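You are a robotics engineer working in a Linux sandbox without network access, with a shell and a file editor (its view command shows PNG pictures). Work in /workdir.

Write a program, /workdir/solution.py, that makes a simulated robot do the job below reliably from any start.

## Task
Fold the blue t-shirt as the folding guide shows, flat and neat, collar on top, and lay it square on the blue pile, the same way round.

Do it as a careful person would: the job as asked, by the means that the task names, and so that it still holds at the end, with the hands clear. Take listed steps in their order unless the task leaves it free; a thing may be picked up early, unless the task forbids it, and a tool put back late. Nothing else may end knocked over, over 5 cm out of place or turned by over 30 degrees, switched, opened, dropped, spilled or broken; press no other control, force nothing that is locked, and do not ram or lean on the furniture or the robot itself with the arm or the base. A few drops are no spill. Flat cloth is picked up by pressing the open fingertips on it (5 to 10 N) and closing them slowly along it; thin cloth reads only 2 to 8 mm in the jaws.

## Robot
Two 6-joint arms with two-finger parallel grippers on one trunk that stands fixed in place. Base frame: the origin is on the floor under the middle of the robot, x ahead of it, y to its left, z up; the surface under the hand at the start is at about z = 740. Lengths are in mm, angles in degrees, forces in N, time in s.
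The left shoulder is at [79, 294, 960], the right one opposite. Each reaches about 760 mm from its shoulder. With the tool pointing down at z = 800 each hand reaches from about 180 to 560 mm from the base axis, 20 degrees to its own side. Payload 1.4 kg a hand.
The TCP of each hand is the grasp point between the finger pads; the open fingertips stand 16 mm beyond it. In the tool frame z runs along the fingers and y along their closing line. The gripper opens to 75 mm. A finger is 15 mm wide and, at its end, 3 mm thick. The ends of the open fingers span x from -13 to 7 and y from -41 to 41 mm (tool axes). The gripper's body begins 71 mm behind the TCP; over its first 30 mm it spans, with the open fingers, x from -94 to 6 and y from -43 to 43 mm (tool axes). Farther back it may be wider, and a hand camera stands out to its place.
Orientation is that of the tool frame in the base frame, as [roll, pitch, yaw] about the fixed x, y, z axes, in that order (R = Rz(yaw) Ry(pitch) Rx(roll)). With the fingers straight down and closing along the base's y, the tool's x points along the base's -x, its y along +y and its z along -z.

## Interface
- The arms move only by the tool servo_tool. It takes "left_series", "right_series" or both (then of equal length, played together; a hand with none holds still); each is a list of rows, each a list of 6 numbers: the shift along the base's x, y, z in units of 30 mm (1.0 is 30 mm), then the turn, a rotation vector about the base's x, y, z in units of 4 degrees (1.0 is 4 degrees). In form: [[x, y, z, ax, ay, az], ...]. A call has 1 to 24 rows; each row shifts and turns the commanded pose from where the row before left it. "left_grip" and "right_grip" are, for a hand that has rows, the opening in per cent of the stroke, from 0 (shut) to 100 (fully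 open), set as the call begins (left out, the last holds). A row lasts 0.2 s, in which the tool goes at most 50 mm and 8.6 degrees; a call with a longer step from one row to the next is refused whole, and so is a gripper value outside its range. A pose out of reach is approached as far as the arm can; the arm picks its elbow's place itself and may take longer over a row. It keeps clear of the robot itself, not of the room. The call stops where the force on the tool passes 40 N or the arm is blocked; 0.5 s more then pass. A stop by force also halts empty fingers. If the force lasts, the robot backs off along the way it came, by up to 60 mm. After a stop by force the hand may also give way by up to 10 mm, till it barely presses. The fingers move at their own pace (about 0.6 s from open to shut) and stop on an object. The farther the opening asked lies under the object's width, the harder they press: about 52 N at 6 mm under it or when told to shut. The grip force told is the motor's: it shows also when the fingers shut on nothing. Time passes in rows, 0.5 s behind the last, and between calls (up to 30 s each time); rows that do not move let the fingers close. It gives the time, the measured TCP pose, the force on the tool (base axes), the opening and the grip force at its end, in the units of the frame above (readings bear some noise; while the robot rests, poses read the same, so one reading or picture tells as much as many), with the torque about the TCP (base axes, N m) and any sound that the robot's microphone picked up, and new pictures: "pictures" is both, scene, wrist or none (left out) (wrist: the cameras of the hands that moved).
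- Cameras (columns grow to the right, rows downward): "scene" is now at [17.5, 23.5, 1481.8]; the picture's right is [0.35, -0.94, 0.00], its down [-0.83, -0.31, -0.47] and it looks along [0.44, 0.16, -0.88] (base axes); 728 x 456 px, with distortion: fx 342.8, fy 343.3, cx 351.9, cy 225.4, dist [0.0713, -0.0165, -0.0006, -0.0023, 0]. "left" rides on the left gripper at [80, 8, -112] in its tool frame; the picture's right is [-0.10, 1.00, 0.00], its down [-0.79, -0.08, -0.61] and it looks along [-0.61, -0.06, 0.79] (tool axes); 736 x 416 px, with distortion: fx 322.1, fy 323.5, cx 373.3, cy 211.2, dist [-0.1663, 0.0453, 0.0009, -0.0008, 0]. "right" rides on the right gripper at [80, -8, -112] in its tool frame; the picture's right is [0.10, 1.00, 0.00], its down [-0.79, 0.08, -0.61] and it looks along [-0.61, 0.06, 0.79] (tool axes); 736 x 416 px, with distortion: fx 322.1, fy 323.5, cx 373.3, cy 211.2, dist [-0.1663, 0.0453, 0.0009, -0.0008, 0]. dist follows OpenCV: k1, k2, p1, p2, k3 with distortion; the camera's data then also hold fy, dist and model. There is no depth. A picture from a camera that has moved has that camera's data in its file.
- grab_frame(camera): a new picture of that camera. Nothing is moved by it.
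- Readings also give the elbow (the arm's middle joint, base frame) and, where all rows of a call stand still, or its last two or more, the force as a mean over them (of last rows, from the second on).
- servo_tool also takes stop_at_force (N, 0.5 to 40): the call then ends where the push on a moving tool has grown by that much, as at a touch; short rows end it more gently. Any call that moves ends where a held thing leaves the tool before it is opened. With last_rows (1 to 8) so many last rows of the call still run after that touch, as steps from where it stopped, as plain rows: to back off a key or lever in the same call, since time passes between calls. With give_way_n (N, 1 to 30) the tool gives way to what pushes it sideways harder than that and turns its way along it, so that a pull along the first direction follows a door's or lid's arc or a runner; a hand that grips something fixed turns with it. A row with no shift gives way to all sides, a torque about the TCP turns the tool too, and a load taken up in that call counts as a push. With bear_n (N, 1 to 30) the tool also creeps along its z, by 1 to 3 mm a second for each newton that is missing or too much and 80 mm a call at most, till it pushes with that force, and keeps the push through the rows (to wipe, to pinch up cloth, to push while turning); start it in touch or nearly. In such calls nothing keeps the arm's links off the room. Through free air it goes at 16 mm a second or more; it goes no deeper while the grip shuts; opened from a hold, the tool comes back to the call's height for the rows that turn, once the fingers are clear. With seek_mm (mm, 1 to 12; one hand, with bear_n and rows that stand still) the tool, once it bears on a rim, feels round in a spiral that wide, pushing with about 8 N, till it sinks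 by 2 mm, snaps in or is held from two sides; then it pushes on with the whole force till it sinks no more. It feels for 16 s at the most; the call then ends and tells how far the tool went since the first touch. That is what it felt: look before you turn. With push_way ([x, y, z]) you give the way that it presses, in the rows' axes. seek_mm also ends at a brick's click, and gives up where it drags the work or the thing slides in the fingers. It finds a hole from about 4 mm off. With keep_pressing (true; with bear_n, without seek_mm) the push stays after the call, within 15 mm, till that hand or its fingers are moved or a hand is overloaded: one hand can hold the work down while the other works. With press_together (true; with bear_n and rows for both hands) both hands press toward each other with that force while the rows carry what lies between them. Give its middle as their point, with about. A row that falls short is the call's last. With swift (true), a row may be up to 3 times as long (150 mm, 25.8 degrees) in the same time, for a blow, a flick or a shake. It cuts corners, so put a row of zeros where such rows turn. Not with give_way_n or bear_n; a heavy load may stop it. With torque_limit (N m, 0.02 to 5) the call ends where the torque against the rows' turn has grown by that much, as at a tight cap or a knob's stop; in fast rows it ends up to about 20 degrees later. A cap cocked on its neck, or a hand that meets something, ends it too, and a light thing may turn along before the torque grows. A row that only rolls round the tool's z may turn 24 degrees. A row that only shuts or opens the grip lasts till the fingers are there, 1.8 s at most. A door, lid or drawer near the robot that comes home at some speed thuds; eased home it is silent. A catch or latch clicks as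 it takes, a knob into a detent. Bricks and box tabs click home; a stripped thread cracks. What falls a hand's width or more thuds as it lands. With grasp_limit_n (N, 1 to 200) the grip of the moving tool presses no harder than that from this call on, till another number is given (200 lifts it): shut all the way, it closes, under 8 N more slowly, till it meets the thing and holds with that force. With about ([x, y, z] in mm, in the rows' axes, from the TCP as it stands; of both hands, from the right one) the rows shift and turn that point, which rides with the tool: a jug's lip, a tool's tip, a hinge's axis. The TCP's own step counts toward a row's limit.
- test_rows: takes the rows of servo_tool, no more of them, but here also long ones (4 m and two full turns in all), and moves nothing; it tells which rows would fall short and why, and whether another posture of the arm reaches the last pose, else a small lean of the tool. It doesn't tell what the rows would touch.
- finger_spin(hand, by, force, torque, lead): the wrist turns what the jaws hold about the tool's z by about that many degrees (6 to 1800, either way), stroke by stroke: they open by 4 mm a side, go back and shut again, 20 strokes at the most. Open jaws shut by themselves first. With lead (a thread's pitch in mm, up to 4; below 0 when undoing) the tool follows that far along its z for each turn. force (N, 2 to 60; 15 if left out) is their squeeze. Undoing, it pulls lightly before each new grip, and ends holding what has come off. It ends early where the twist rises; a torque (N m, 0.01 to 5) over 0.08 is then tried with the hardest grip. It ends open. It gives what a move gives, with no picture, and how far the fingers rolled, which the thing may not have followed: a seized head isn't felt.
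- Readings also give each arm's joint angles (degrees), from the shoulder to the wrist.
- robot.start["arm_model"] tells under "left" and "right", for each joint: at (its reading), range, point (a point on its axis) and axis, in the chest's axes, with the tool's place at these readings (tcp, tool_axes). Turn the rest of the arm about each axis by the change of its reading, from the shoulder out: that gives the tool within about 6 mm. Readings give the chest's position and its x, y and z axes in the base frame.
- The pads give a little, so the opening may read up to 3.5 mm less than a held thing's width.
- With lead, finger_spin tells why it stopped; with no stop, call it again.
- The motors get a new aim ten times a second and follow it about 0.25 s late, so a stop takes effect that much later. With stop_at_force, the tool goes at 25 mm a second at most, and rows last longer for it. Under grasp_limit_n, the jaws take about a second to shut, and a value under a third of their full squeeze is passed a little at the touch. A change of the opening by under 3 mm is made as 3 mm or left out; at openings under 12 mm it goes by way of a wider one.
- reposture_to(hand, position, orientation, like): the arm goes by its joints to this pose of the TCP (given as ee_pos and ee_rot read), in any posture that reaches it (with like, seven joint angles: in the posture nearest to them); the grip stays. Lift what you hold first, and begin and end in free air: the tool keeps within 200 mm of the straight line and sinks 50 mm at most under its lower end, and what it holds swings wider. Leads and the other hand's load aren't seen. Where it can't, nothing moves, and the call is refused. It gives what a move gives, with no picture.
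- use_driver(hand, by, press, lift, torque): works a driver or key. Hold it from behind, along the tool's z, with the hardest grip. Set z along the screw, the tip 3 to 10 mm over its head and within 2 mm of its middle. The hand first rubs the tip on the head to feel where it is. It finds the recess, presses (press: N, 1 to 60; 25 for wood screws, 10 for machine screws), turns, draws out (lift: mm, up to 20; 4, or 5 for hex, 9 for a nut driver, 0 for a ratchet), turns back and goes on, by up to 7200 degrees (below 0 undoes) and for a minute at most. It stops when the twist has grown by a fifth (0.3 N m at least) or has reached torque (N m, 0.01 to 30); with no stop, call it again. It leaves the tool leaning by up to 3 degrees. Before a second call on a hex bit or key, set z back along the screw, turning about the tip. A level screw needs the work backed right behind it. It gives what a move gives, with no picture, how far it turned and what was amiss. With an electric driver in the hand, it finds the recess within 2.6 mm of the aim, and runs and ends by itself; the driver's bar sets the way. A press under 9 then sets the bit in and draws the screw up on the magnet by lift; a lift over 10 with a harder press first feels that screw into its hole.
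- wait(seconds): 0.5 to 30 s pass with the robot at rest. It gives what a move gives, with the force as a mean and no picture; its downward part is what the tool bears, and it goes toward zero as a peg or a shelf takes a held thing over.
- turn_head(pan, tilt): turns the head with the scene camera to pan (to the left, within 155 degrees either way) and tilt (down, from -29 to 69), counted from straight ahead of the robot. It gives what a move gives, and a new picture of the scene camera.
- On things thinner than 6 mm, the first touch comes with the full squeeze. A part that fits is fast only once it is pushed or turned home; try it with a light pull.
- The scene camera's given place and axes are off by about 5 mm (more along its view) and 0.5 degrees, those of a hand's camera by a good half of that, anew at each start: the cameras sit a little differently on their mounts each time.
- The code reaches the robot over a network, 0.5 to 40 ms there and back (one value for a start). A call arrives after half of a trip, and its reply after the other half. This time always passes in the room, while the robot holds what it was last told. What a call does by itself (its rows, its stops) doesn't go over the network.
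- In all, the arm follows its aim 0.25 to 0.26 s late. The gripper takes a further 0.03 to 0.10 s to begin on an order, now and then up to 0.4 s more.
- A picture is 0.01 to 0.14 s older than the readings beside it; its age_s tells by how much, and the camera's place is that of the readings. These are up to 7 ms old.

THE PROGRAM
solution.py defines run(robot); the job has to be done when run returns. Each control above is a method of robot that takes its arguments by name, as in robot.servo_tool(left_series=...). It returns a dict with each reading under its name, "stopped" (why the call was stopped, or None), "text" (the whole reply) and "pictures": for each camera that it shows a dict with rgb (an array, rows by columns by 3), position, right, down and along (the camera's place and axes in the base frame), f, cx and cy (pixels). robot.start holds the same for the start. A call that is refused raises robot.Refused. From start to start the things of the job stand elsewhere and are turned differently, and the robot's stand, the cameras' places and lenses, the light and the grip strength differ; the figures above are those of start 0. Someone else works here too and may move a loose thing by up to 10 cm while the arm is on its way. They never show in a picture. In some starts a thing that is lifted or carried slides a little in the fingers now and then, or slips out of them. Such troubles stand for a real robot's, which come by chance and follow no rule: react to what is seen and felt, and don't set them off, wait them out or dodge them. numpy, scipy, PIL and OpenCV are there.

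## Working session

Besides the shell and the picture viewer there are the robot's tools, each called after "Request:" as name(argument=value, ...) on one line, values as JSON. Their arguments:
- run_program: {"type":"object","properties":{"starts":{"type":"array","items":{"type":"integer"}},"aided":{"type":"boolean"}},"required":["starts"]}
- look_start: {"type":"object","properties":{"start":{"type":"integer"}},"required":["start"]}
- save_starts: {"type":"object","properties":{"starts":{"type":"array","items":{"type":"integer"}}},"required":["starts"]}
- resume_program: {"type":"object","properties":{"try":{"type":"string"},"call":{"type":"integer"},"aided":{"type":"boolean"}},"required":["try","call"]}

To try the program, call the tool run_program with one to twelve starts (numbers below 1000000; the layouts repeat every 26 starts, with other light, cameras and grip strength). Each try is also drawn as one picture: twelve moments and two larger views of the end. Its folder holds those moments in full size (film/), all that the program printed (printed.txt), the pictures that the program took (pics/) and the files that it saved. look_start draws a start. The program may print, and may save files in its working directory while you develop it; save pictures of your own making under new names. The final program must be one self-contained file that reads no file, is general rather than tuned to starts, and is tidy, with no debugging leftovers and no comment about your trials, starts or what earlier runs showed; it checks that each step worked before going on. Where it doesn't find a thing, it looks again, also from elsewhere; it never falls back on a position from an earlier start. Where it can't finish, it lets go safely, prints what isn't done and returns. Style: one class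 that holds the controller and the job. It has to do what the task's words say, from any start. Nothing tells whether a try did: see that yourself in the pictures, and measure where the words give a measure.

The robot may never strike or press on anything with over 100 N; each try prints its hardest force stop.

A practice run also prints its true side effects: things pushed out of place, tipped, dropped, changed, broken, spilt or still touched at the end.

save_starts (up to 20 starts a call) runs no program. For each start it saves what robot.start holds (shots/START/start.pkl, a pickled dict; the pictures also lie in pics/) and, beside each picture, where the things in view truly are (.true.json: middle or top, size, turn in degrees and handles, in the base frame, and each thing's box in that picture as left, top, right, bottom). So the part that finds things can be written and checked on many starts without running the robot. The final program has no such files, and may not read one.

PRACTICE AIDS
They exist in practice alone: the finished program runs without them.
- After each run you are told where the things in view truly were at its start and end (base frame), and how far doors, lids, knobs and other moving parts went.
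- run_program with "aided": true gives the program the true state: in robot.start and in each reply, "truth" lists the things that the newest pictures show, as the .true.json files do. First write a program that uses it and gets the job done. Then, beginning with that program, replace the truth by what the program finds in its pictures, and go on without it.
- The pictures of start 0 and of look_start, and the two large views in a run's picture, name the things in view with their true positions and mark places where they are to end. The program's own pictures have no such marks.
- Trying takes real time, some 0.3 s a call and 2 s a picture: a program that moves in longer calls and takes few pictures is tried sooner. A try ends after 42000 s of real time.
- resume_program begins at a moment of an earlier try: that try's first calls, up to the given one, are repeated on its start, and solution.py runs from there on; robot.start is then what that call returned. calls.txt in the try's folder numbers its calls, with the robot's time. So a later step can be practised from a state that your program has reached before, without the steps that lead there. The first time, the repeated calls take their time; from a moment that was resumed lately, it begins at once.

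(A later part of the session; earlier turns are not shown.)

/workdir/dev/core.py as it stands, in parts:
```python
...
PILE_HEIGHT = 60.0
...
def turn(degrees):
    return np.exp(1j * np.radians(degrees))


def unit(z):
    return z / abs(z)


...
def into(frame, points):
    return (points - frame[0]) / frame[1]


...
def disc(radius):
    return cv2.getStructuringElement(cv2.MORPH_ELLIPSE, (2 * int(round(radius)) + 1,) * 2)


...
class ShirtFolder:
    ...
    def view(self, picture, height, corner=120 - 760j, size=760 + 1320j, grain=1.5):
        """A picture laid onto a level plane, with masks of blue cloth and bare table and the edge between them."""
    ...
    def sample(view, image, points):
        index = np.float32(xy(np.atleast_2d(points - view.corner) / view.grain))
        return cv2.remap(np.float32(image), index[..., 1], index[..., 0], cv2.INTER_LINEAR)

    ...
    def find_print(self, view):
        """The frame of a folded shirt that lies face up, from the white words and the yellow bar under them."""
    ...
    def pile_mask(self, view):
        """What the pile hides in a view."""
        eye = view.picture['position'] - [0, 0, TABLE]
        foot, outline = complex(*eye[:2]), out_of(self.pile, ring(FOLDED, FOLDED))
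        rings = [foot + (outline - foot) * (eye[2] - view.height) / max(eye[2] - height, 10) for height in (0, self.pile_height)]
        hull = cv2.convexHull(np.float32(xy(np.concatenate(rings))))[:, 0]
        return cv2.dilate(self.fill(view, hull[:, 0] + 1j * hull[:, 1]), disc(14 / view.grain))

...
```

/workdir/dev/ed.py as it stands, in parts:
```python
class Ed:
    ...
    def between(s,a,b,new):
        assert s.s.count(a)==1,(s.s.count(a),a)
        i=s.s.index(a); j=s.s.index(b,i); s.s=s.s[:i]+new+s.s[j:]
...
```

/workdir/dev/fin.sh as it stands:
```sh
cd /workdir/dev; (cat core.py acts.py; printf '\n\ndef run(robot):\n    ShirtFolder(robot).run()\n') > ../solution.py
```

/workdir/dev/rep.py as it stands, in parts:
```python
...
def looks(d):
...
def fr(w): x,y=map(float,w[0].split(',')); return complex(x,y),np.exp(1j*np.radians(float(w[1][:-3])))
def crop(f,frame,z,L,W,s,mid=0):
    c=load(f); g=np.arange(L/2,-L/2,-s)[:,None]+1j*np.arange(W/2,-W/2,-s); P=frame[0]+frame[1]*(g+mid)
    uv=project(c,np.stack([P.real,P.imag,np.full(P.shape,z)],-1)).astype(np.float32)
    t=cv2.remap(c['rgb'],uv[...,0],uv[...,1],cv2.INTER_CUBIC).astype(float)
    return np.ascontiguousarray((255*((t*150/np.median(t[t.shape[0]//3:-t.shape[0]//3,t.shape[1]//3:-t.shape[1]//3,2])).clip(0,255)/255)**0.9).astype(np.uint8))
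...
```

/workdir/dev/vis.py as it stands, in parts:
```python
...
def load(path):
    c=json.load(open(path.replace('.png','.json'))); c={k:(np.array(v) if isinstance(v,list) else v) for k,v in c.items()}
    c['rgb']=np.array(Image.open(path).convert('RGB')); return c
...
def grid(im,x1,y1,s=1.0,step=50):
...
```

```bash
cd /workdir/dev && sed -n 271,530p acts.py; cat devtail.py p4.py
```

```text
            self.move(self.abreast(half, [(middle, -1j * across, 12, 0)]), speed=150)
        return self.let_go(HANDS)

    def abreast(self, half, way):
        """Poses of the hands side by side. Each step of the way is (middle, heading, height, forward lean) and may
        add by how much the left hand leads (forward + i up) and the right one lags."""
        def place(hand, side, middle, heading, height, lean, lead=0j):
            return self.easy(hand, middle + side * (lead.real + 1j * half) * heading, height + side * lead.imag,
                             -1j * side * heading, (lean - 30j * side) * heading)

        return {hand: [place(hand, side, *step) for step in way] for hand, side in SIDE.items()}

    def carry(self, half, way, speed=150):
        if not self.move(self.abreast(half, way), speed=speed):
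            raise Failed('the hands were stopped while carrying the shirt')

    def fold_hem(self):
        lift, drop = 200, 34
        for grip in ((28, 36, 2, 7), (30, 40, -2, 7), (32, 44, 7, 7), (38, 32, 0, 7)):
            self.make_room([385], 30, 7)
            held = self.take_end(*[self.on_shirt(side, 1j * max(self.halves[side][0].imag - 24, 54)) for side in (1, -1)], -1, grip, 0.9)
            if held:
                break
            self.see_shirt()
        else:
            raise Failed('the hem cannot be taken')
        (middle, half), heading = held, self.shirt[1]
        top = middle + (240 - middle.real) * heading
        self.carry(half, [(middle, heading, 70, 10), (top, heading, lift, 20)])
        self.look()
        cloth = into((top, heading), self.scene.grid[cv2.morphologyEx(self.scene.bare, cv2.MORPH_OPEN, disc(2)) > 0])
        cloth = cloth[(abs(cloth.imag) < 160) & (cloth.real < 425)]
        if len(cloth) < 1000:
            raise Failed('the collar is not to be seen')
        origin = np.percentile(cloth.real, 99.9) - 442
        shoulders = np.percentile(cloth.imag[cloth.real > origin + 370], [1, 99])
        if np.ptp(shoulders) > 150:
            heading = heading * unit(origin + 390 + 1j * shoulders.mean())
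        fold, end = origin + 215, origin + HEM_END - grip[0]
        first, last = complex(-fold, lift), complex(end - fold, drop)
        spokes = [(first * (last / first) ** share, 20 - 40 * share) for share in np.arange(1, 9) / 8]
        self.carry(half, [(top + (fold + spoke.real) * heading, heading, spoke.imag, lean) for spoke, lean in spokes])
        self.stay(HANDS, 1, opening=24)
        self.carry(half, [(top + (end + 20) * heading, heading, drop, -20)])
        self.park()
        self.see_packet(heading)
        if abs(self.packet.size - PACKET) > 55:
            raise Failed('the hem did not come to lie at the collar')

    # ---- turn over, on the pile ----

    def turn_round(self):
        """Turns the folded shirt on the table, under the left hand's spread fingertips, till its fold lies far."""
        goal = max(332, self.table_edge() + 90) + 125j, turn(172)
        for slack in (1, 1, 1.2, 1.5):
            middle, heading = self.packet.frame
            angle = (np.angle(goal[1] / heading, deg=True) + 120) % 360 - 120
            if abs(angle) < 14 * slack and abs(middle - goal[0]) < 28 * slack:
                return
            shift, arm = goal[0] - middle, middle - SHOULDER['left']
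            shift += unit(shift) * min(14, 0.3 * abs(shift))
            pitch, windup = [np.interp(abs(arm), [465, 500, 570], values) for values in ([0, 15, 32], [105, 55, 35])]
            angle = min(1.07 * angle + np.copysign(13, angle), windup + 108 + np.angle((arm + shift) / arm, deg=True))
            first = unit(arm) * turn(-min(angle / 2, windup))

            def stage(height, share, back=0):
                way = first * turn(angle * share - back)
                return pose(middle + shift * share, height, way, pitch * max(0, 1 - 2 * share) * way)

            above = self.swing('left', self.aim['left'], self.easy('left', middle, 80, first, pitch * first))
            if self.move({'left': above + [stage(20, 0)]}, opening=75) and self.touch(['left']):
                level = parts(*self.aim['left'])[1]
                untwist = stage(level, 1, np.copysign(13, angle))       # the upper layers run ahead of the lower ones
                self.press({'left': [stage(level, share) for share in np.arange(1, 13) / 12] + [untwist]}, 6)
            self.park(['left'])
            self.see_packet(goal[1])
        raise Failed('the folded shirt cannot be turned round')

    def plan_push(self, goal, gap):
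        """The right hand's poses for the one push on a side of the pile that brings it nearest to a goal, and where
        the pile gets to. Between the spread fingers it goes the way that it faces, so it is steered like a cart."""
        def beside(frame, away, height):
            tip, outward = out_of(frame, contact + away * normal), normal * frame[1]
            if normal == -1:
                return pose(tip, height, -outward, -38 * outward)
            arm = tip - SHOULDER['right']
            lean = np.interp(abs(arm) + 0.4 * height, [450, 600], [0, 34]) * unit(arm) - 12 * outward
            sideways = (lean / outward).imag
            return pose(tip + 0.9j * sideways * outward, height + 0.65 * abs(sideways), outward, lean)

        sides = [1j, -1, -1j] + [1] * (self.pile_height == PILE_HEIGHT)     # never over the laid shirt
        normals, bends, swerves, lengths, shares = np.meshgrid(
            sides, np.r_[np.linspace(-0.2, 0.2, 9), -0.5, -0.35, 0.35, 0.5], np.linspace(-0.27, 0.27, 7),
            np.arange(15, 400, 8), np.linspace(0, 1, 7), indexing='ij')
        headings = self.pile[1] * turn(lengths * shares * (bends + swerves * (1 - shares)))
        origins = self.pile[0] - normals * lengths / 6 * (headings.cumsum(-1) - (headings + self.pile[1]) / 2)
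        misses = (np.hypot(abs(origins - goal[0]), 160 * abs(headings - goal[1])) + 25 * abs(bends) + 15 * abs(swerves))[..., -1]
        pushes = [kind + (misses[kind].argmin(),) for kind in np.ndindex(misses.shape[:3])]
        for push in sorted(pushes, key=lambda push: misses[push]):
            normal, frames = normals[push][0], list(zip(origins[push], headings[push]))
            aside = 112 * bends[push][0] + 42 * swerves[push][0]
            contact = normal * complex(abs(110 * normal.real + 88 * normal.imag), aside)
            path = ([beside(frames[0], gap, height) for height in (120, 8)] + [beside(frame, 0, 12) for frame in frames]
                    + [beside(frames[-1], 28, height) for height in (12, 130)])
            nearest = min((position + rotation @ corner)[0] for position, rotation in path for corner in (CAMERA, WRIST))
            if nearest > 232 and self.solve('right', path) is not None:
                return path, frames[-1]
        raise Failed('the pile is out of reach')

    def pile_near(self, goal, slack):
        return abs(self.pile[0] - goal[0]) < slack and abs(np.angle(self.pile[1] / goal[1], deg=True)) < slack / 2

    def push(self, path):
        """Feels for the table beside the pile and pushes its lowest shirt. Tells whether the hand got to the end."""
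        self.correct('right', -self.offset['right'])
        if not (self.move({'right': self.swing('right', self.aim['right'], path[0])}, opening=75)
                and self.move({'right': path[1:2]}, speed=110) and self.touch(['right'])):
            return False
        felt = parts(*self.measured('right'))[1] - 38 * abs(path[1][1][2, 1])
        if felt > 17:
            return False
        self.correct('right', [0, 0, felt])
        return self.move({'right': path[1:]}, speed=110)

    def shift_pile(self, goal, arrived):
        """Pushes the pile along the table toward a goal till it has arrived, within a slack that grows."""
        stops = 0
        for slack in np.linspace(22, 38, 7):
            if arrived(slack):
                return
            if stops == 2:
                break
            path, end = self.plan_push(goal, 54 + 20 * stops)
            if abs(end[0] - self.pile[0]) < 30 and abs(end[0] - goal[0]) > 40:      # too short a way to steer in: back up
                path, end = self.plan_push((goal[0] - 200j * np.sign(goal[0].imag + 330), goal[1]), 54 + 20 * stops)
            if self.push(path):
                self.pile = end
            else:
                stops += 1
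            self.park(['right'])
            self.look()
        raise Failed('the pile cannot be pushed to its place')

    def take_fold(self):
        """Takes the folded shirt by both ends of its fold. Gives the grips' middle, half their span and its length."""
        for grip in ((32, 44, 13, 6), (34, 46, 9, 6), (36, 48, 12, 6), (36, 46, 4, 6)):
            self.see_packet(self.packet.frame[1])
            frame, cloth = self.packet.frame, self.packet.cloth
            end = np.percentile(cloth.real, 1) - 2
            band = cloth.imag[abs(cloth.real - end - 20) < 4]
            held = self.take_end(*out_of(frame, end + 1j * np.array([band.min() + 22, band.max() - 22])), 1, grip, 3)
            if held:
                return held[0], held[1] + 6, cloth.real.max() - end
        raise Failed('the folded shirt cannot be taken')

    def laying(self, length, end, aside=0, lead=0):
        """The way on which the hanging shirt's collar is drawn onto the pile's far end and the rest is laid down."""
        lean = np.interp(self.pile[0].real, [295, 345], [5, 22])
        steps = ((145, length + 25, 0), (145, length - 55, 0), (85, length - 70, 0.2), (20, length - 118, 0.4),
                 (-42, 56, 0.8), (end, 24, 1))
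        return [(out_of(self.pile, complex(out, (7 + aside) * (1 - 0.7 * share))), self.pile[1], PILE_HEIGHT + height,
                 share * lean, lead * 1j ** (1 + share)) for out, height, share in steps]

    def pile_in_reach(self, slack):
        """Whether both hands reach over the pile, and it leaves them room at the folded shirt."""
        try:
            self.abreast(82, self.laying(PACKET.real, -105))
        except Failed:
            return False
        return (abs(out_of(self.pile, 145 + 74j) - SHOULDER['left']) < 660 + 1.2 * slack
                and self.packet.frame[0].imag - out_of(self.pile, ring(FOLDED, FOLDED)).imag.max() > 200)

    def collar_miss(self):
        """By how much the collar's end of the shirt that is being laid lies beyond and to the left of its place, and
        by how many degrees it is turned."""
        edge = into(self.pile, self.view(self.robot.grab_frame(camera='scene')['pictures']['scene'], PILE_HEIGHT + 5).edge)
        collar = edge.real[(abs(edge.imag) < 60) & (abs(edge.real - 120) < 60)]
        if len(collar) == 0:
            return 12, 0, 0
        sides = edge.imag[(abs(edge.imag) < 170) & (abs(edge.real - 82) < 7)]       # the outer of shirt and pile
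        model = along(ring(COLLAR, COLLAR) - COLLAR[-1], 3)
        necks, angles = np.meshgrid(np.arange(80, 140, 2)[:, None] + 1j * np.arange(-44, 45, 2), np.arange(-14, 15))
        gaps = cKDTree(xy(edge)).query(xy(out_of((necks[..., None], turn(angles[..., None])), model[model.real > -0.5])),
                                       distance_upper_bound=8)[0].clip(0, 8).mean(-1)
        return (np.median(collar) - 94, sides.max() + sides.min() if len(sides) and np.ptp(sides) > 140 else 0,
                angles.flat[gaps.argmin()] if gaps.min() < 4.5 else 0)

    def lay_on_pile(self):
        """Lifts the shirt by its fold, so that it turns over, and lays it on the pile face up."""
        middle, half, length = self.take_fold()
        heading, aside, lead = -self.packet.frame[1], 0, 0
        self.carry(half, [(middle + out * heading, heading, height, 0)
                          for out, height in ((-20, 110), (-30, 180), (-30, PILE_HEIGHT + length + 25))])
        for allowed in (1, 1.3, np.inf):            # one grip may be deeper than the other, which skews the shirt
            way = self.laying(length, -72, aside, lead)
            self.carry(half, way)
            beyond, left, angle = self.collar_miss()
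            if max(abs(left) / 13, abs(angle) / 7) < allowed:
                break
            self.carry(half, way[-2::-1])
            aside, lead = aside - 0.7 * (left - angle), lead - 0.9 * angle - 0.1 * left
        self.carry(half, self.laying(length, -72 - np.clip(1.2 * beyond - 3, 2, 22), aside, lead)[-1:], 60)
        self.stay(HANDS, 1, opening=32)
        self.move({hand: [self.shifted(hand, -np.clip(self.pile[0].real - 305, 0, 10) * self.pile[1], 14)] for hand in HANDS}, speed=90)
        self.park()
        under, self.pile_height = self.pile, PILE_HEIGHT + 22
        seen = self.look()
        self.pile, self.uppermost = under, (into(under, self.pile[0]), self.pile[1] / under[1])
        if not seen or abs(self.uppermost[0] - PRINT_LEAD) > 25 or abs(np.angle(self.uppermost[1], deg=True)) > 12:
            raise Failed('the shirt did not come to lie square on the pile')

    def put_pile_back(self):
        if self.home:
            self.shift_pile(self.home, lambda slack: self.pile_near(self.home, slack))

    def work(self):
        self.park()
        self.state = self.robot.turn_head(pan=-8, tilt=62)
        self.see_shirt()
        self.free_collar()
        self.draw_near()
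        self.make_room([375 + 115j, 375 - 115j], 50, 0)
        self.fold_side(1)
        self.fold_side(-1)
        self.fold_hem()
        self.turn_round()
        self.home = self.pile
        x = np.clip(self.pile[0].real - 50, 320, 400)
        self.shift_pile((x - 200j, turn((x - 400) / 15)), self.pile_in_reach)
        self.lay_on_pile()
        self.put_pile_back()

    def give_up(self):
        """Sets down what the hands hold, takes them away and puts the pile back."""
        for hand in HANDS:
            self.aim[hand] = self.measured(hand)
        held = [hand for hand in HANDS if self.state[hand + '_gripper_width'] < 20]
        if held:
            self.move({hand: [self.shifted(hand, rise=min(0, 110 - parts(*self.aim[hand])[1]))] for hand in held}, speed=100)
            self.stay(held, 1, opening=30)
        self.park()
        self.put_pile_back()

    def run(self):
        for step, undone in ((self.work, 'The job is not finished:'), (self.give_up, 'Tidying up is not finished:')):
            try:
                return step()
            except (Failed, self.robot.Refused) as trouble:
                print(undone, trouble)


import os, sys, time, pickle
ARM={'left': {'at': [30.26, 14.54, 0.0, 94.37, 71.42, 90.22, 29.86], 'range': [[-148.0, 173.0], [-88.0, 118.0], [0.0, 0.0], [2.0, 175.0], [-88.0, 88.0], [2.0, 178.0], [-118.0, 118.0]], 'point': [[60.0, 300.0, -40.9], [77.3, 289.9, 0.0], [77.3, 289.9, 0.0], [134.5, 256.5, 255.5], [351.5, 129.9, 232.9], [385.3, 110.2, 158.7], [351.0, 130.3, 123.6]], 'axis': [[0.0, 0.0, -1.0], [0.504, 0.8637, 0.0], [0.0, 0.0, 0.0], [0.504, 0.8637, 0.0], [0.504, 0.8637, 0.0], [0.8637, -0.504, -0.0057], [0.003, -0.0062, 1.0]], 'slides': [False, False, False, False, False, False, False], 'tcp': [306.6, 131.5, -7.2], 'tool_axes':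 [[-1.0, 0.0071, 0.003], [0.0071, 1.0, 0.0062], [-0.003, 0.0062, -1.0]]}, 'right': {'at': [16.27, 13.65, 0.0, 95.47, 70.62, 89.68, 15.95], 'range': [[-148.0, 173.0], [-88.0, 118.0], [0.0, 0.0], [2.0, 175.0], [-88.0, 88.0], [2.0, 178.0], [-118.0, 118.0]], 'point': [[60.0, -300.0, -40.9], [79.2, -294.4, 0.0], [79.2, -294.4, 0.0], [139.0, -276.9, 256.5], [380.1, -206.5, 233.0], [418.3, -195.4, 159.2], [380.5, -206.2, 123.7]], 'axis': [[0.0, 0.0, 1.0], [-0.2802, 0.9599, 0.0], [0.0, 0.0, 0.0], [-0.2802, 0.9599, 0.0], [-0.2802, 0.9599, 0.0], [-0.9599, -0.2802, -0.0046], [0.0029, 0.0066, -1.0]], 'slides': [False, False, False, False, False, False, False], 'tcp': [336.9, -205.6, -7.4], 'tool_axes': [[-1.0, -0.0056, -0.0029], [-0.0057, 1.0, 0.0066], [0.0029, 0.0066, -1.0]]}}
class Dev(ShirtFolder):
    shots={'take_fold.carry':'wrist'}
    def __init__(s,robot):
        robot.start.setdefault('arm_model',ARM); robot.start.setdefault('chest position',[0,0,960])
        super().__init__(robot); s.T0=time.time(); s.f=open('log.txt','w'); s.n=0
        s.start=int(os.getcwd().split('start')[-1].split('_')[0]) if 'start' in os.getcwd() else -1; s.v=s.start//26; s.k=int(os.path.basename(os.getcwd())[:3]) if os.path.basename(os.getcwd())[:3].isdigit() else 0
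        class P:
            Refused=robot.Refused
            def __getattr__(_,name):
                def call(**a):
                    r=getattr(robot,name)(**a); s.n+=1
                    if name=='grab_frame' and r.get('truth'):
                        T=r['truth']; t=[x for x in T if x['name']=='blue t-shirt']
                        s.note(s.n,'look',{k:v for k,v in (t[0] if t else {}).items() if k in('centre','top_z','corners','own_corners','neck')},'PILE',[(x['centre'][:2],x['yaw']) for x in T if x['name'].startswith('folded')])
                    return r
                return call
        s.robot=P()
        for name in ('draw_near','fold_corner','fold_sleeve','fold_hem','turn_round','shift_pile','lay_on_pile'):
            def wrap(*a,name=name,f=getattr(s,name)):
                s.note('STAGE',name,'call',s.n,'real %.0f'%(time.time()-s.T0))
                pickle.dump({k:getattr(s,k) for k in ('offset','aim','shirt','packet','pile','home','pile_height','halves','uppermost')},open('state_%03d.pkl'%s.n,'wb'))
                return f(*a)
            setattr(s,name,wrap)
    def note(s,*a): print(*a,file=s.f,flush=True)
    def profile(s,side):
        r=s.rim(side); return [int(r.imag[abs(r.real-u)<3].max(initial=0)) for u in (10,50,100,150,200,250,300,350,400)]
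    def fr(s,f): return '%d,%d %.0fdeg'%(f[0].real,f[0].imag,np.angle(f[1],deg=True)) if f else None
    def look(s,*a): r=super().look(*a); s.note('pile',s.fr(s.pile),r); return r
    def find_shirt(s):
        r=super().find_shirt(); s.note('shirt',s.fr(s.shirt),round(r,2),s.shirt and (s.profile(1),s.profile(-1))); return r
    def see_packet(s,h): super().see_packet(h); s.note('packet',s.fr(s.packet.frame),np.round(s.packet.size))
    def collar_miss(s): r=super().collar_miss(); s.note('pile',s.fr(s.pile),'MISS',np.round(r)); return r
    def probe(s,half,length):
        for a,l in s.probes:
            way=s.laying(length,-72,a,l); s.carry(half,way); s.note('PROBE',a,l); s.collar_miss(); s.carry(half,way[-2::-1])
    probes=()
    def put_pile_back(s):
        if s.side_view and s.pile_height>PILE_HEIGHT:
            s.side_view=False; h=-1j*s.pile[1]; g=s.easy('left',out_of(s.pile,160j),52,h,45*h)
            s.move({'left':s.swing('left',s.aim['left'],g)},opening=75,pictures='wrist'); s.park(['left'])
        super().put_pile_back()
    side_view=False
    def push(s,p): r=super().push(p); s.note('FELT',s.offset['right'].round(1),r); return r
    def pat(s):
        for x in (-85,-40):
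            P=s.abreast(62,[(out_of(s.pile,x),s.pile[1],h,10) for h in (140,84)])
            if s.move({h:s.swing(h,s.aim[h],P[h][0])+P[h][1:] for h in HANDS},opening=40) and s.touch(HANDS): s.stay(HANDS,8)
            s.move({h:P[h][:1] for h in HANDS})
        s.park(); s.note('PATTED'); s.look()
    def plan_push(s,g,gap): r=super().plan_push(g,gap); s.note('plan',s.fr(r[1]),'goal',s.fr(g)); return r
    def locate(s,h,*a):
        r=super().locate(h,*a); s.note('locate',h,r[0],round(r[1],2),'offset',s.offset[h].round(1)); return r
    def move(s,paths,**k):
        tag=sys._getframe(1).f_code.co_name
        if tag in('stay','press','carry'): tag=sys._getframe(2).f_code.co_name+'.'+tag
        if tag in s.shots: k['pictures']=s.shots[tag]
        ok=super().move(paths,**k); r=s.state
        for h in paths:
            p,R=s.measured(h)
            s.note(s.n,tag,h[0],'t',r['time_s'],p.round(1),'off',(p-paths[h][-1][0]).round(1),'F',r[h+'_ft_force'],'cop',s.cop(h),'w',r[h+'_gripper_width'],(r['stopped'] or '')[:110],r.get('sound') or '')
        for l in r['text'].split('\n'):
            if 'short' in l: s.note('   !',l)
        return ok
    def cop(s,h):
        p,R=s.measured(h); F=np.array(s.state[h+'_ft_force']); T=1000*np.array(s.state[h+'_wrist_torque'])-np.cross(16*R[:,2],F)
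        return round(float((R.T@T)[0]/(R.T@F)[2])) if F[2]>4 else '-'
def inspect(b):
    Q=b.pile
    for back in (10,40,70):
        g=pose(out_of(Q,-back+0j),215,Q[1],(back-50)/2*Q[1])
        if b.solve('right',[g]) is not None: break
    b.move({'right':b.swing('right',b.aim['right'],g)},opening=75,pictures='wrist')
def restore(b,f):
    d=pickle.load(open('/workdir/runs/'+f,'rb'))
    for k,v in d.items(): setattr(b,k,v)
    b.n=int(f[-7:-4])
def run(robot):
    b=Dev(robot); b.run(); b.note('UPPERMOST',np.round(b.uppermost[0]),round(np.angle(b.uppermost[1],deg=True)))
    if b.pile_height>PILE_HEIGHT: inspect(b)
```

```bash
cd /workdir/dev && cat fp.py && ls ../runs | tail -14 && ls ../runs/072*838*/ ../runs/072*838*/pics | tail -40 && grep -n "def " rep.py
```

```text
import sys,pickle; sys.path.insert(0,'/workdir/dev')
from rep import *
ns={}; exec(open('/workdir/dev/core.py').read()+open('/workdir/dev/acts.py').read(),ns); disc=ns['disc']
class R: start=pickle.load(open('/workdir/shots/0/start.pkl','rb'))
b=ns['ShirtFolder'](R()); T=[]
for d in sys.argv[1:]:
    A=looks(d); L=[l for l in A if l['stage']=='lay_on_pile']
    if len(L)<3: continue
    for l in A[A.index(L[-1]):]:
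        b.pile=fr(l['pile']); v=b.view(load(l['f']),82,grain=2); r=b.find_print(v)
        if r is None:
            print(d,l['f'][-13:]); 
            solid=cv2.morphologyEx(v.cloth,cv2.MORPH_CLOSE,disc(10)); m=np.uint8(v.blue<-0.12)&cv2.erode(solid,disc(6))
            g=b.pile[0]+b.pile[1]*(np.arange(130,-130,-1)[:,None]+1j*np.arange(110,-110,-1))
            T+=[crop(l['f'],b.pile,822,260,220,1),np.dstack([np.uint8(255*b.sample(v,m,g))]*3)]
if T: Image.fromarray(np.hstack(T)).save('/tmp/l.png')
for x,a in((315,-5),(330,0),(360,0),(420,6),(440,-10),(490,11)):
    b.pile=(x-195j,ns['turn'](a)); P=b.abreast(78,b.laying(222,-92)); print(x,a,b.solve('left',P['left'][-1:]).round(),b.solve('right',P['right'][-1:]).round())
print(b.arms['left']['range'].tolist())
071_start808
071_start812
072_start799
072_start816
072_start819
072_start828
072_start829
072_start830
072_start832
072_start834
072_start835
072_start838
072_start841
072_start842
034_scene.json
034_scene.png
042_scene.json
042_scene.png
043_right.json
043_right.png
060_scene.json
060_scene.png
061_right.json
061_right.png
071_scene.json
071_scene.png
079_scene.json
079_scene.png
080_left.json
080_left.png
080_right.json
080_right.png
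095_scene.json
095_scene.png
101_scene.json
101_scene.png
113_scene.json
113_scene.png
124_scene.json
124_scene.png
125_scene.json
125_scene.png
126_left.json
126_left.png
126_right.json
126_right.png
142_scene.json
142_scene.png
147_scene.json
147_scene.png
158_scene.json
158_scene.png
159_right.json
159_right.png
4:def looks(d):
16:def fr(w): x,y=map(float,w[0].split(',')); return complex(x,y),np.exp(1j*np.radians(float(w[1][:-3])))
17:def crop(f,frame,z,L,W,s,mid=0):
22:def box(t,L,W,s):
28:        def last(f):
```

```bash
cd /workdir/dev && cat rep.py && cat > fp2.py <<'E'
import sys,pickle; sys.path.insert(0,'/workdir/dev')
from rep import *
ns={}; exec(open('/workdir/dev/core.py').read()+open('/workdir/dev/acts.py').read(),ns); disc=ns['disc']
class R: start=pickle.load(open('/workdir/shots/0/start.pkl','rb'))
b=ns['ShirtFolder'](R()); T=[]
for d in sys.argv[1:]:
    A=looks(d); L=[l for l in A if l['stage']=='lay_on_pile']
    if len(L)<3: continue
    for l in [L[-1],A[-1]]:
        b.pile=fr(l['pile']); v=b.view(load(l['f']),82,grain=2); r=b.find_print(v)
        solid=cv2.morphologyEx(v.cloth,cv2.MORPH_CLOSE,disc(10)); m=np.uint8(v.blue<-0.12)&cv2.erode(solid,disc(6))
        g=b.pile[0]+b.pile[1]*(np.arange(130,-130,-1)[:,None]+1j*np.arange(110,-110,-1))
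        print(d,r is not None)
        T+=[np.vstack([crop(l['f'],b.pile,822,260,220,1),np.dstack([np.uint8(255*b.sample(v,m,g))]*3)])]
Image.fromarray(np.hstack(T)).save('/tmp/l.png')
E
python3 fp2.py ../runs/072_start838 ../runs/072_start841 ../runs/072_start835
```

```text
"""rep.py out rundirs: strip, packet, spun packet, laid, end (top views) and the last wrist picture"""
import sys,os,glob,re; sys.path.insert(0,'/workdir/dev')
from vis import *
def looks(d):
    fs=[f for f in sorted(glob.glob(d+'/pics/*_scene.png')) if not glob.glob(f[:-9]+'[lr]*.png') and '000_' not in f]
    calls=[l.split()[-1] for l in open(d+'/calls.txt') if l.split()[-1] in('grab_frame','turn_head')]
    calls=calls[len(calls)-len(fs):]
    fs=[f for f,c in zip(fs,calls) if c=='grab_frame']
    out=[]; st=None; fs=fs[-sum(l.startswith('pile ') for l in open(d+'/log.txt')):]
    for l in open(d+'/log.txt'):
        w=l.split()
        if w[0]=='STAGE': st=w[1]
        elif w[0]=='pile': out.append(dict(stage=st,f=fs[len(out)] if len(out)<len(fs) else None,pile=w[1:3]))
        elif w[0] in('shirt','packet') and out: out[-1][w[0]]=w[1:4]
    return out
def fr(w): x,y=map(float,w[0].split(',')); return complex(x,y),np.exp(1j*np.radians(float(w[1][:-3])))
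def crop(f,frame,z,L,W,s,mid=0):
    c=load(f); g=np.arange(L/2,-L/2,-s)[:,None]+1j*np.arange(W/2,-W/2,-s); P=frame[0]+frame[1]*(g+mid)
    uv=project(c,np.stack([P.real,P.imag,np.full(P.shape,z)],-1)).astype(np.float32)
    t=cv2.remap(c['rgb'],uv[...,0],uv[...,1],cv2.INTER_CUBIC).astype(float)
    return np.ascontiguousarray((255*((t*150/np.median(t[t.shape[0]//3:-t.shape[0]//3,t.shape[1]//3:-t.shape[1]//3,2])).clip(0,255)/255)**0.9).astype(np.uint8))
def box(t,L,W,s):
    h,w=t.shape[:2]; cv2.rectangle(t,(int(w/2-W/2/s),int(h/2-L/2/s)),(int(w/2+W/2/s),int(h/2+L/2/s)),(255,0,0),1); return t
if __name__=='__main__':
    rows=[]; H=300
    for d in sys.argv[2:]:
        L=looks(d); r=[]
        def last(f):
            x=[l for l in L if f(l)]; return x[-1] if x else None
        l=last(lambda l:'shirt' in l); r.append(crop(l['f'],fr(l['shirt']),743,510,306,1.7,220) if l else np.zeros((H,180,3),np.uint8))
        for st in('fold_hem','lay_on_pile'):
            l=last(lambda l:'packet' in l and l['stage']==st); r.append(box(crop(l['f'],fr(l['packet']),750,300,250,1),220,180,1) if l else np.zeros((H,250,3),np.uint8))
        l=last(lambda l:'packet' not in l and l['stage']=='lay_on_pile')
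        r.append(box(crop(l['f'],fr(L[L.index(l)-1]['pile']),815,300,250,1),225,185,1) if l else np.zeros((H,250,3),np.uint8))
        f=sorted(glob.glob(d+'/pics/*_[lr]*.png'))[-1]; t=np.array(Image.open(f).convert('RGB').rotate(180))[116:,168:568].astype(float)
        r.append((255*(t/255*1.3)**0.75).clip(0,255).astype(np.uint8))
        r=np.ascontiguousarray(np.hstack([x[:H] for x in r])); cv2.putText(r,d.split('runs/')[-1],(2,14),0,0.5,(255,0,0),2); rows.append(r)
    Image.fromarray(np.vstack(rows)).save(sys.argv[1])
../runs/072_start838 False
../runs/072_start838 False
../runs/072_start841 True
../runs/072_start841 True
../runs/072_start835 True
../runs/072_start835 True
```

View /tmp/l.png

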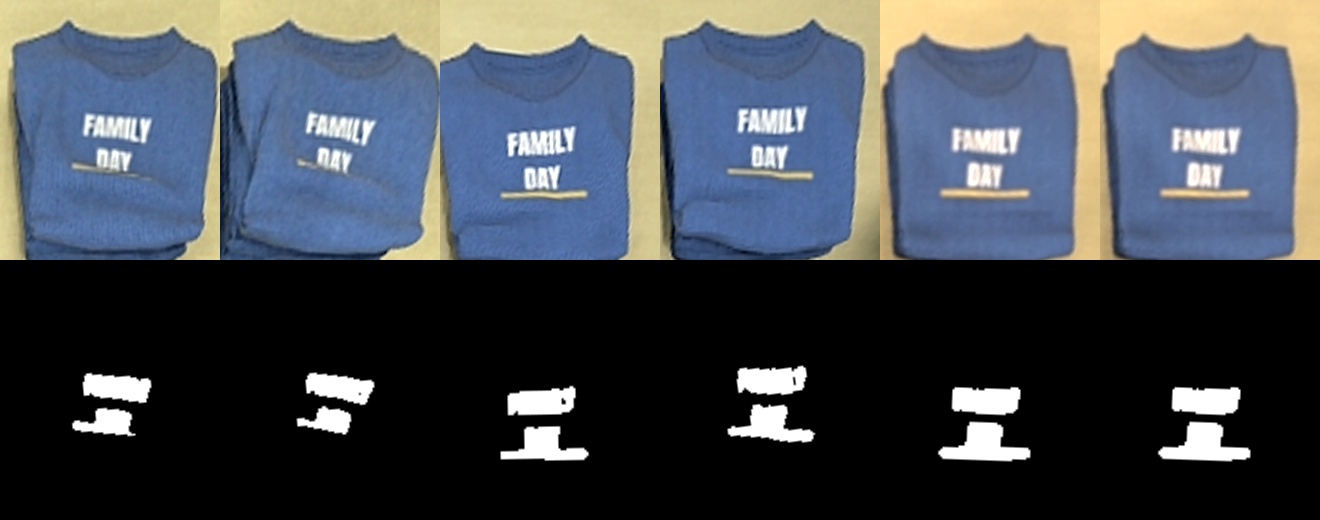

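```bash
cd /workdir/dev && cat > fp3.py <<'E'
import sys,pickle,ast; sys.path.insert(0,'/workdir/dev')
from rep import *
ns={}; exec(open('/workdir/dev/core.py').read()+open('/workdir/dev/acts.py').read(),ns); disc,into,unit,turn=[ns[k] for k in('disc','into','unit','turn')]
class R: start=pickle.load(open('/workdir/shots/0/start.pkl','rb'))
b=ns['ShirtFolder'](R())
def word(v):
    solid=cv2.morphologyEx(v.cloth,cv2.MORPH_CLOSE,disc(10)); m=np.uint8(v.blue<-0.12)&cv2.erode(solid,disc(6))
    n,lab=cv2.connectedComponents(m); out=[]
    for i in range(1,n):
        p=v.grid[lab==i]; q=into(b.pile,p)
        if len(p)*4>300 and abs(q.mean())<150:
            h=b.pile[1]*np.sqrt(unit(-np.sum((q-q.mean())**2))); q2=into((p.mean(),h),p)
            out.append((q.mean().real,(p.mean()+(11-5j)*h,h),len(p)*4,round(np.ptp(q2.real)),round(np.ptp(q2.imag))))
    return max(out,key=lambda o:o[0])[1:] if out else (None,)
def rel(t,f): return '%4d %4d %3d'%(into(t,f[0]).real,into(t,f[0]).imag,np.angle(f[1]/t[1],deg=True)) if f else '   -    -   -'
for d in sys.argv[1:]:
    A=looks(d); L=[l for l in A if l['stage']=='lay_on_pile']
    if len(L)<3: continue
    TR=[ast.literal_eval(l.split('PILE')[1].strip()) for l in open(d+'/log.txt') if 'PILE' in l]
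    if len(TR)!=len(A): print(d,'len'); continue
    s=d[-3:]
    for i in (A.index(L[-1]),len(A)-1):
        l=A[i]; b.pile=fr(l['pile']); v=b.view(load(l['f']),82,grain=2); r=b.find_print(v); w=word(v)
        t=min(TR[i],key=lambda t:abs(complex(*t[0])-b.pile[0])); t=complex(*t[0]),turn(t[1]+90)
        s+=' | bar %s word %s %s'%(rel(t,r),rel(t,w[0]),w[1:])
    print(s)
E
python3 fp3.py ../runs/07[012]_start*
```

```text
Traceback (most recent call last):
  File "/workdir/dev/fp3.py", line 24, in <module>
    t=min(TR[i],key=lambda t:abs(complex(*t[0])-b.pile[0])); t=complex(*t[0]),turn(t[1]+90)
ValueError: min() iterable argument is empty
```

```bash
cd /workdir/dev && grep PILE ../runs/072_start841/log.txt | tail -5 | sed 's/.*PILE/PILE/' ; cat score.py
```

```text
PILE [([315.0, -189.0], -87.0), ([322.0, -189.0], -85.0)]
PILE [([315.0, -189.0], -87.0), ([322.0, -189.0], -85.0), ([328.0, -187.0], -85.0)]
PILE [([315.0, -189.0], -87.0), ([322.0, -189.0], -85.0), ([328.0, -187.0], -85.0)]
PILE [([315.0, -189.0], -87.0), ([322.0, -189.0], -85.0)]
PILE [([334.0, -357.0], -97.0), ([338.0, -364.0], -96.0), ([345.0, -363.0], -95.0)]
"""score.py dirs: the true outline against the top slab, at each look from the laying on"""
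import sys,numpy as np,ast
def sc(l):
    a,b=l.split(' look ')[1].split(' PILE '); t=ast.literal_eval(a); P=ast.literal_eval(b)
    if not t or not P: return 'unseen'
    o=complex(*P[0][0]); h=np.exp(1j*np.radians(P[0][1]+90))
    C=np.array([(complex(*c[:2])-o)/h for c in t['corners']]); m=C.mean()
    C=C[np.argsort(np.angle((C-m)))]  # near right, far right, far left, near left
    ax=(C[1]+C[2]-C[0]-C[3])/2; ay=(C[2]+C[3]-C[0]-C[1])/2
    n=((complex(*t['neck'][:2])-o)/h-m)/(ax/abs(ax))
    far=max(C.real.max(),((complex(*t['neck'][:2])-o)/h).real+9)-114.5; near=-114.5-C.real.min(); L=C.imag.max()-94.5; R=-94.5-C.imag.min(); ln=abs(ax)/2+n.real+9
    bad=max(abs(far),abs(near),abs(L),abs(R),abs(ln-225),abs(abs(ay)-185),abs(n.imag))
    return '%3dx%3d y %3d rot %3d far %3d near %3d L %3d R %3d neck %3d worst %2d top %d'%(ln,abs(ay),m.imag,np.angle(ax,deg=True),far,near,L,R,n.imag,bad,t['top_z'])
if __name__=='__main__':
  al='-a' in sys.argv
  for d in [a for a in sys.argv[1:] if a[0]!='-']:
    T=open(d+'/log.txt').read()
    if 'STAGE lay_on_pile' not in T: print(d[-12:],'not laid'); continue
    L=[l for l in T.split('STAGE lay_on_pile')[1].split('\n') if ' look ' in l]
    for l in (L[1:] if al else L[-1:]): print(d[-12:],l.split()[0],sc(l))
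```

```bash
cd /workdir/dev && sed -i 's/        t=min(TR\[i\],key=.*/        if not TR[i]: continue\n        t=TR[i][0]; t=complex(*t[0]),turn(t[1]+90)/' fp3.py && python3 fp3.py ../runs/07[012]_start*
```

```text
780 | bar   21   10  -5 word   17   14   0 (1760, 29, 68)
781
782 | bar   10  -21  -1 word   14  -21  -2 (1808, 29, 73)
783 | bar   10    3   0 word   10    4   4 (1664, 26, 71) | bar   10    3   0 word   10    4   4 (1664, 26, 71)
784 | bar   32  -22  -1 word   26  -13  -1 (1472, 24, 67)
785 | bar   33  -27  -4 word   32  -25   5 (1828, 24, 81)
787 | bar   20   -1   1 word   15    0  -2 (1556, 26, 65)
788 | bar   15    0   9 word    9   -1  13 (1572, 27, 73)
789 | bar   25   -6  -2 word   26   -6   3 (1736, 26, 68) | bar   26   -4  -2 word   27   -6   3 (1820, 28, 72)
790 | bar    4   -3   0 word   -5    0   0 (1412, 23, 65)
791 | bar    9   -4  -2 word    1    0   3 (1576, 24, 69) | bar    8   -4  -3 word    0    0   3 (1656, 25, 74)
758 | bar   17  -30  -8 word   13  -29 -14 (1304, 24, 62)
793 | bar   29   -8  -8 word   30   -7  -1 (1876, 27, 76)
794 | bar    3   -9  -2 word   -1   -1   4 (1392, 22, 67) | bar    4  -12  -1 word    0   -2   3 (1476, 22, 71)
795 | bar   31  -12  -6 word   31  -12  -1 (1624, 26, 70) | bar   32  -18  -6 word   34  -17   0 (1704, 27, 74)
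796 | bar   23   -5   3 word   18  -12   8 (1684, 26, 71) | bar   22  -17   3 word   18  -18   8 (1884, 26, 80)
797 | bar   31   -5  -8 word   30   -4  -2 (1720, 27, 70) | bar   30   -8  -8 word   30   -6  -1 (1748, 24, 72)
798 | bar    5    2   1 word    7   -3   0 (1752, 27, 69)
802 | bar   20   -5  -6 word   16    0   8 (1444, 26, 66)
805 | bar   38  -20  -4 word   40  -23  -1 (1720, 25, 74)
808 | bar    1  -15 -10 word    0   -3   1 (1680, 28, 67)
812 | bar    1  -23  -7 word    2  -23   1 (1832, 29, 77)
799 | bar   24  -18  -3 word   21  -11   5 (1680, 28, 71)
816 | bar   16   -8  -3 word   13   -7  -3 (1536, 25, 68)
819 | bar   29  -14  -8 word  -11  -13 -87 (2908, 78, 74)
828 | bar   12    4  -1 word  -15   17  77 (4292, 87, 88)
829 | bar   20   -8   0 word   18   -5   3 (1716, 24, 77)
830 | bar   11  -21  -5 word    6  -13  -2 (1556, 26, 66) | bar   12  -24  -5 word    6  -16   0 (1560, 26, 67)
832 | bar   17  -21  -9 word   17  -16  -5 (1880, 30, 69)
834 | bar   16   11  -2 word   20    9   0 (1492, 25, 66)
835 | bar    3   -4  -3 word    3   -5  -3 (1636, 26, 66) | bar    3   -4  -3 word    3   -5  -3 (1636, 26, 66)
838 | bar    -    -   - word   18  -15  -6 (1440, 24, 67)
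841 | bar   34   -7  -4 word   33   -1   1 (1552, 25, 68) | bar   33   -8  -6 word   33   -2   0 (1616, 27, 68)
842 | bar    9   -7  -2 word    4    1  -1 (1480, 26, 66) | bar   10   -5  -2 word    5    2   0 (1460, 25, 65)
```

```bash
cd /workdir/dev && cp core.py core_v7.py && cp acts.py acts_v7.py && python3 - <<'E'
from ed import Ed
with Ed('core.py') as e:
    e.between('''            for heading in headings:
                local = into((points.mean(), heading), points)''','''    def pile_mask(''','''            if best[1] is None and self.pile_height > PILE_HEIGHT and abs(points.mean() - self.pile[0]) < 100:
                ahead = into(self.pile, points).real        # by the upper word, should a ridge hide the bar
                best = 0, (points[ahead > ahead.max() - 30], self.pile[1], 13)
            blue = view.blue[mark]
            for heading in headings:
                local = into((points.mean(), heading), points)
                bar = local.real < np.percentile(local.real, 1) + 10
                score = bar.sum() * (blue[bar].mean() < blue[~bar].mean() + 0.03)
                if 65 < np.ptp(local.imag[bar]) < 105 and 50 < np.ptp(local.real) < 90 and score > best[0]:
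                    best = score, (points[bar], heading, 65)
        if best[1] is None:
            return None
        line, heading, to_middle = best[1]
        heading = heading * np.sqrt(unit(-np.sum(((line - line.mean()) / heading) ** 2)))
        return line.mean() + (to_middle - 5j) * heading, heading

''')
E
cat ed.py; grep -n -A32 "def find_print" core.py; python3 fp3.py ../runs/072_start83[58]; sh fin.sh; awk 'length>120{print FILENAME":"FNR": "$0}' core.py acts.py
```

```text
class Ed:
    def __init__(s,f): s.f='/workdir/dev/'+f; s.s=open(s.f).read()
    def rep(s,a,b):
        assert s.s.count(a)==1,(s.s.count(a),a)
        s.s=s.s.replace(a,b)
    def between(s,a,b,new):
        assert s.s.count(a)==1,(s.s.count(a),a)
        i=s.s.index(a); j=s.s.index(b,i); s.s=s.s[:i]+new+s.s[j:]
    def __enter__(s): return s
    def __exit__(s,t,*a):
        if t is None: open(s.f,'w').write(s.s)
292:    def find_print(self, view):
293-        """The frame of a folded shirt that lies face up, from the white words and the yellow bar under them."""
294-        solid = cv2.morphologyEx(view.cloth, cv2.MORPH_CLOSE, disc(20 / view.grain))
295-        marks = np.uint8(view.blue < -0.12) & cv2.erode(solid, disc(12 / view.grain))
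296-        count, labels = cv2.connectedComponents(cv2.dilate(marks, disc(10 / view.grain)))
297-        best = (0, None)
298-        headings = self.pile[1] * turn(np.arange(-60, 61, 3)) if self.pile else turn(np.arange(-180, 180, 3))
299-        for label in range(1, count):
300-            mark = (labels == label) & (marks > 0)
301-            points = view.grid[mark]
302-            if not 900 < len(points) * view.grain ** 2 < 6000:
303-                continue
304-            if best[1] is None and self.pile_height > PILE_HEIGHT and abs(points.mean() - self.pile[0]) < 100:
305-                ahead = into(self.pile, points).real        # by the upper word, should a ridge hide the bar
306-                best = 0, (points[ahead > ahead.max() - 30], self.pile[1], 13)
307-            blue = view.blue[mark]
308-            for heading in headings:
309-                local = into((points.mean(), heading), points)
310-                bar = local.real < np.percentile(local.real, 1) + 10
311-                score = bar.sum() * (blue[bar].mean() < blue[~bar].mean() + 0.03)
312-                if 65 < np.ptp(local.imag[bar]) < 105 and 50 < np.ptp(local.real) < 90 and score > best[0]:
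313-                    best = score, (points[bar], heading, 65)
314-        if best[1] is None:
315-            return None
316-        line, heading, to_middle = best[1]
317-        heading = heading * np.sqrt(unit(-np.sum(((line - line.mean()) / heading) ** 2)))
318-        return line.mean() + (to_middle - 5j) * heading, heading
319-
320-    def pile_mask(self, view):
321-        """What the pile hides in a view."""
322-        eye = view.picture['position'] - [0, 0, TABLE]
323-        foot, outline = complex(*eye[:2]), out_of(self.pile, ring(FOLDED, FOLDED))
324-        rings = [foot + (outline - foot) * (eye[2] - view.height) / max(eye[2] - height, 10) for height in (0, self.pile_height)]
835 | bar    3   -4  -3 word    3   -5  -3 (1636, 26, 66) | bar    3   -4  -3 word    3   -5  -3 (1636, 26, 66)
838 | bar    -    -   - word   18  -15  -6 (1440, 24, 67)
core.py:207:         for group in [hands] + [[hand] for hand in hands[::-1]] + [hands]:      # singly, if they are in each other's way
core.py:286:             weight = (2.0 * shape - cv2.dilate(shape, disc(4))) * known((steps[:, None] + 1j * steps) / heading + middle)
core.py:324:         rings = [foot + (outline - foot) * (eye[2] - view.height) / max(eye[2] - height, 10) for height in (0, self.pile_height)]
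core.py:344:         return np.percentile(self.scene.grid.real[table & (self.scene.light > 0.7 * np.median(self.scene.light[table]))], 0.5)
core.py:357:             angles = np.angle(self.shirt[1], deg=True) + np.arange(-36, 37, 6) if self.shirt else np.arange(-180, 180, 6)
acts.py:22:         count, labels, stats, _ = cv2.connectedComponentsWithStats(cv2.morphologyEx(self.scene.bare, cv2.MORPH_OPEN, disc(3)))
acts.py:61:         if not self.move({hand: self.swing(hand, self.aim[hand], self.easy(hand, *parts(*over(hand, 110)))) + [over(hand, 24)]
acts.py:93:             if self.solve(hand, [pose(beyond, height, heading, lean + pitch * heading) for height in (30, 0)]) is not None:
acts.py:108:             paths[hand] = self.swing(hand, self.aim[hand], self.easy(hand, place, 70, *stance)) + [pose(place, 11, *stance)]
acts.py:134:             hold = [self.easy(holder, self.on_shirt(SIDE[holder], 55 + 45j), height, self.shirt[1]) for height in (70, 11)]
acts.py:138:             if (self.move({holder: self.swing(holder, self.aim[holder], hold[0]) + hold[1:]}, opening=75) and self.touch([holder])
acts.py:172:         pitch = self.pitch_for(hand, place, heading, -grip[2] * normal, (np.interp(place.real, [200, 290], [-18, 0]), 0, 10, 20, 30, 36, 42))
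acts.py:180:         path = [self.easy(hand, start + self.shirt[1] * complex(way.real * min(1, 3 * share), way.imag * (0.35 * (1 - np.cos(np.pi * share)) + 0.3 * share)),
acts.py:208:             if self.turn_in(hand, edge, outward, self.on_shirt(side, tab + 1j * (2 * HEM_CREASE - 165)), -outward, grip, 24, 10):
acts.py:232:             if self.turn_in(hand, self.on_shirt(side, edge), self.on_shirt(side, -1j * run * skew) - origin, self.on_shirt(side, goal),
acts.py:235:                 widths = [point.imag + 0.08 * (400 - point.real) for point in self.rim(side, 190, 410) if point.imag < 140]
acts.py:269:             if self.move(self.abreast(half, [(middle, -1j * across, 34, 0)]), speed=150) and self.holds(HANDS, 0.8 * least):
acts.py:291:             held = self.take_end(*[self.on_shirt(side, 1j * max(self.halves[side][0].imag - 24, 54)) for side in (1, -1)], -1, grip, 0.9)
acts.py:367:         misses = (np.hypot(abs(origins - goal[0]), 160 * abs(headings - goal[1])) + 25 * abs(bends) + 15 * abs(swerves))[..., -1]
acts.py:375:             nearest = min((position + rotation @ corner)[0] for position, rotation in path for corner in (CAMERA, WRIST))
acts.py:404:             if abs(end[0] - self.pile[0]) < 30 and abs(end[0] - goal[0]) > 40:      # too short a way to steer in: back up
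acts.py:446:         edge = into(self.pile, self.view(self.robot.grab_frame(camera='scene')['pictures']['scene'], PILE_HEIGHT + 5).edge)
acts.py:453:         gaps = cKDTree(xy(edge)).query(xy(out_of((necks[..., None], turn(angles[..., None])), model[model.real > -0.5])),
acts.py:474:         self.move({hand: [self.shifted(hand, -np.clip(self.pile[0].real - 305, 0, 10) * self.pile[1], 14)] for hand in HANDS}, speed=90)
acts.py:509:             self.move({hand: [self.shifted(hand, rise=min(0, 110 - parts(*self.aim[hand])[1]))] for hand in held}, speed=100)
```

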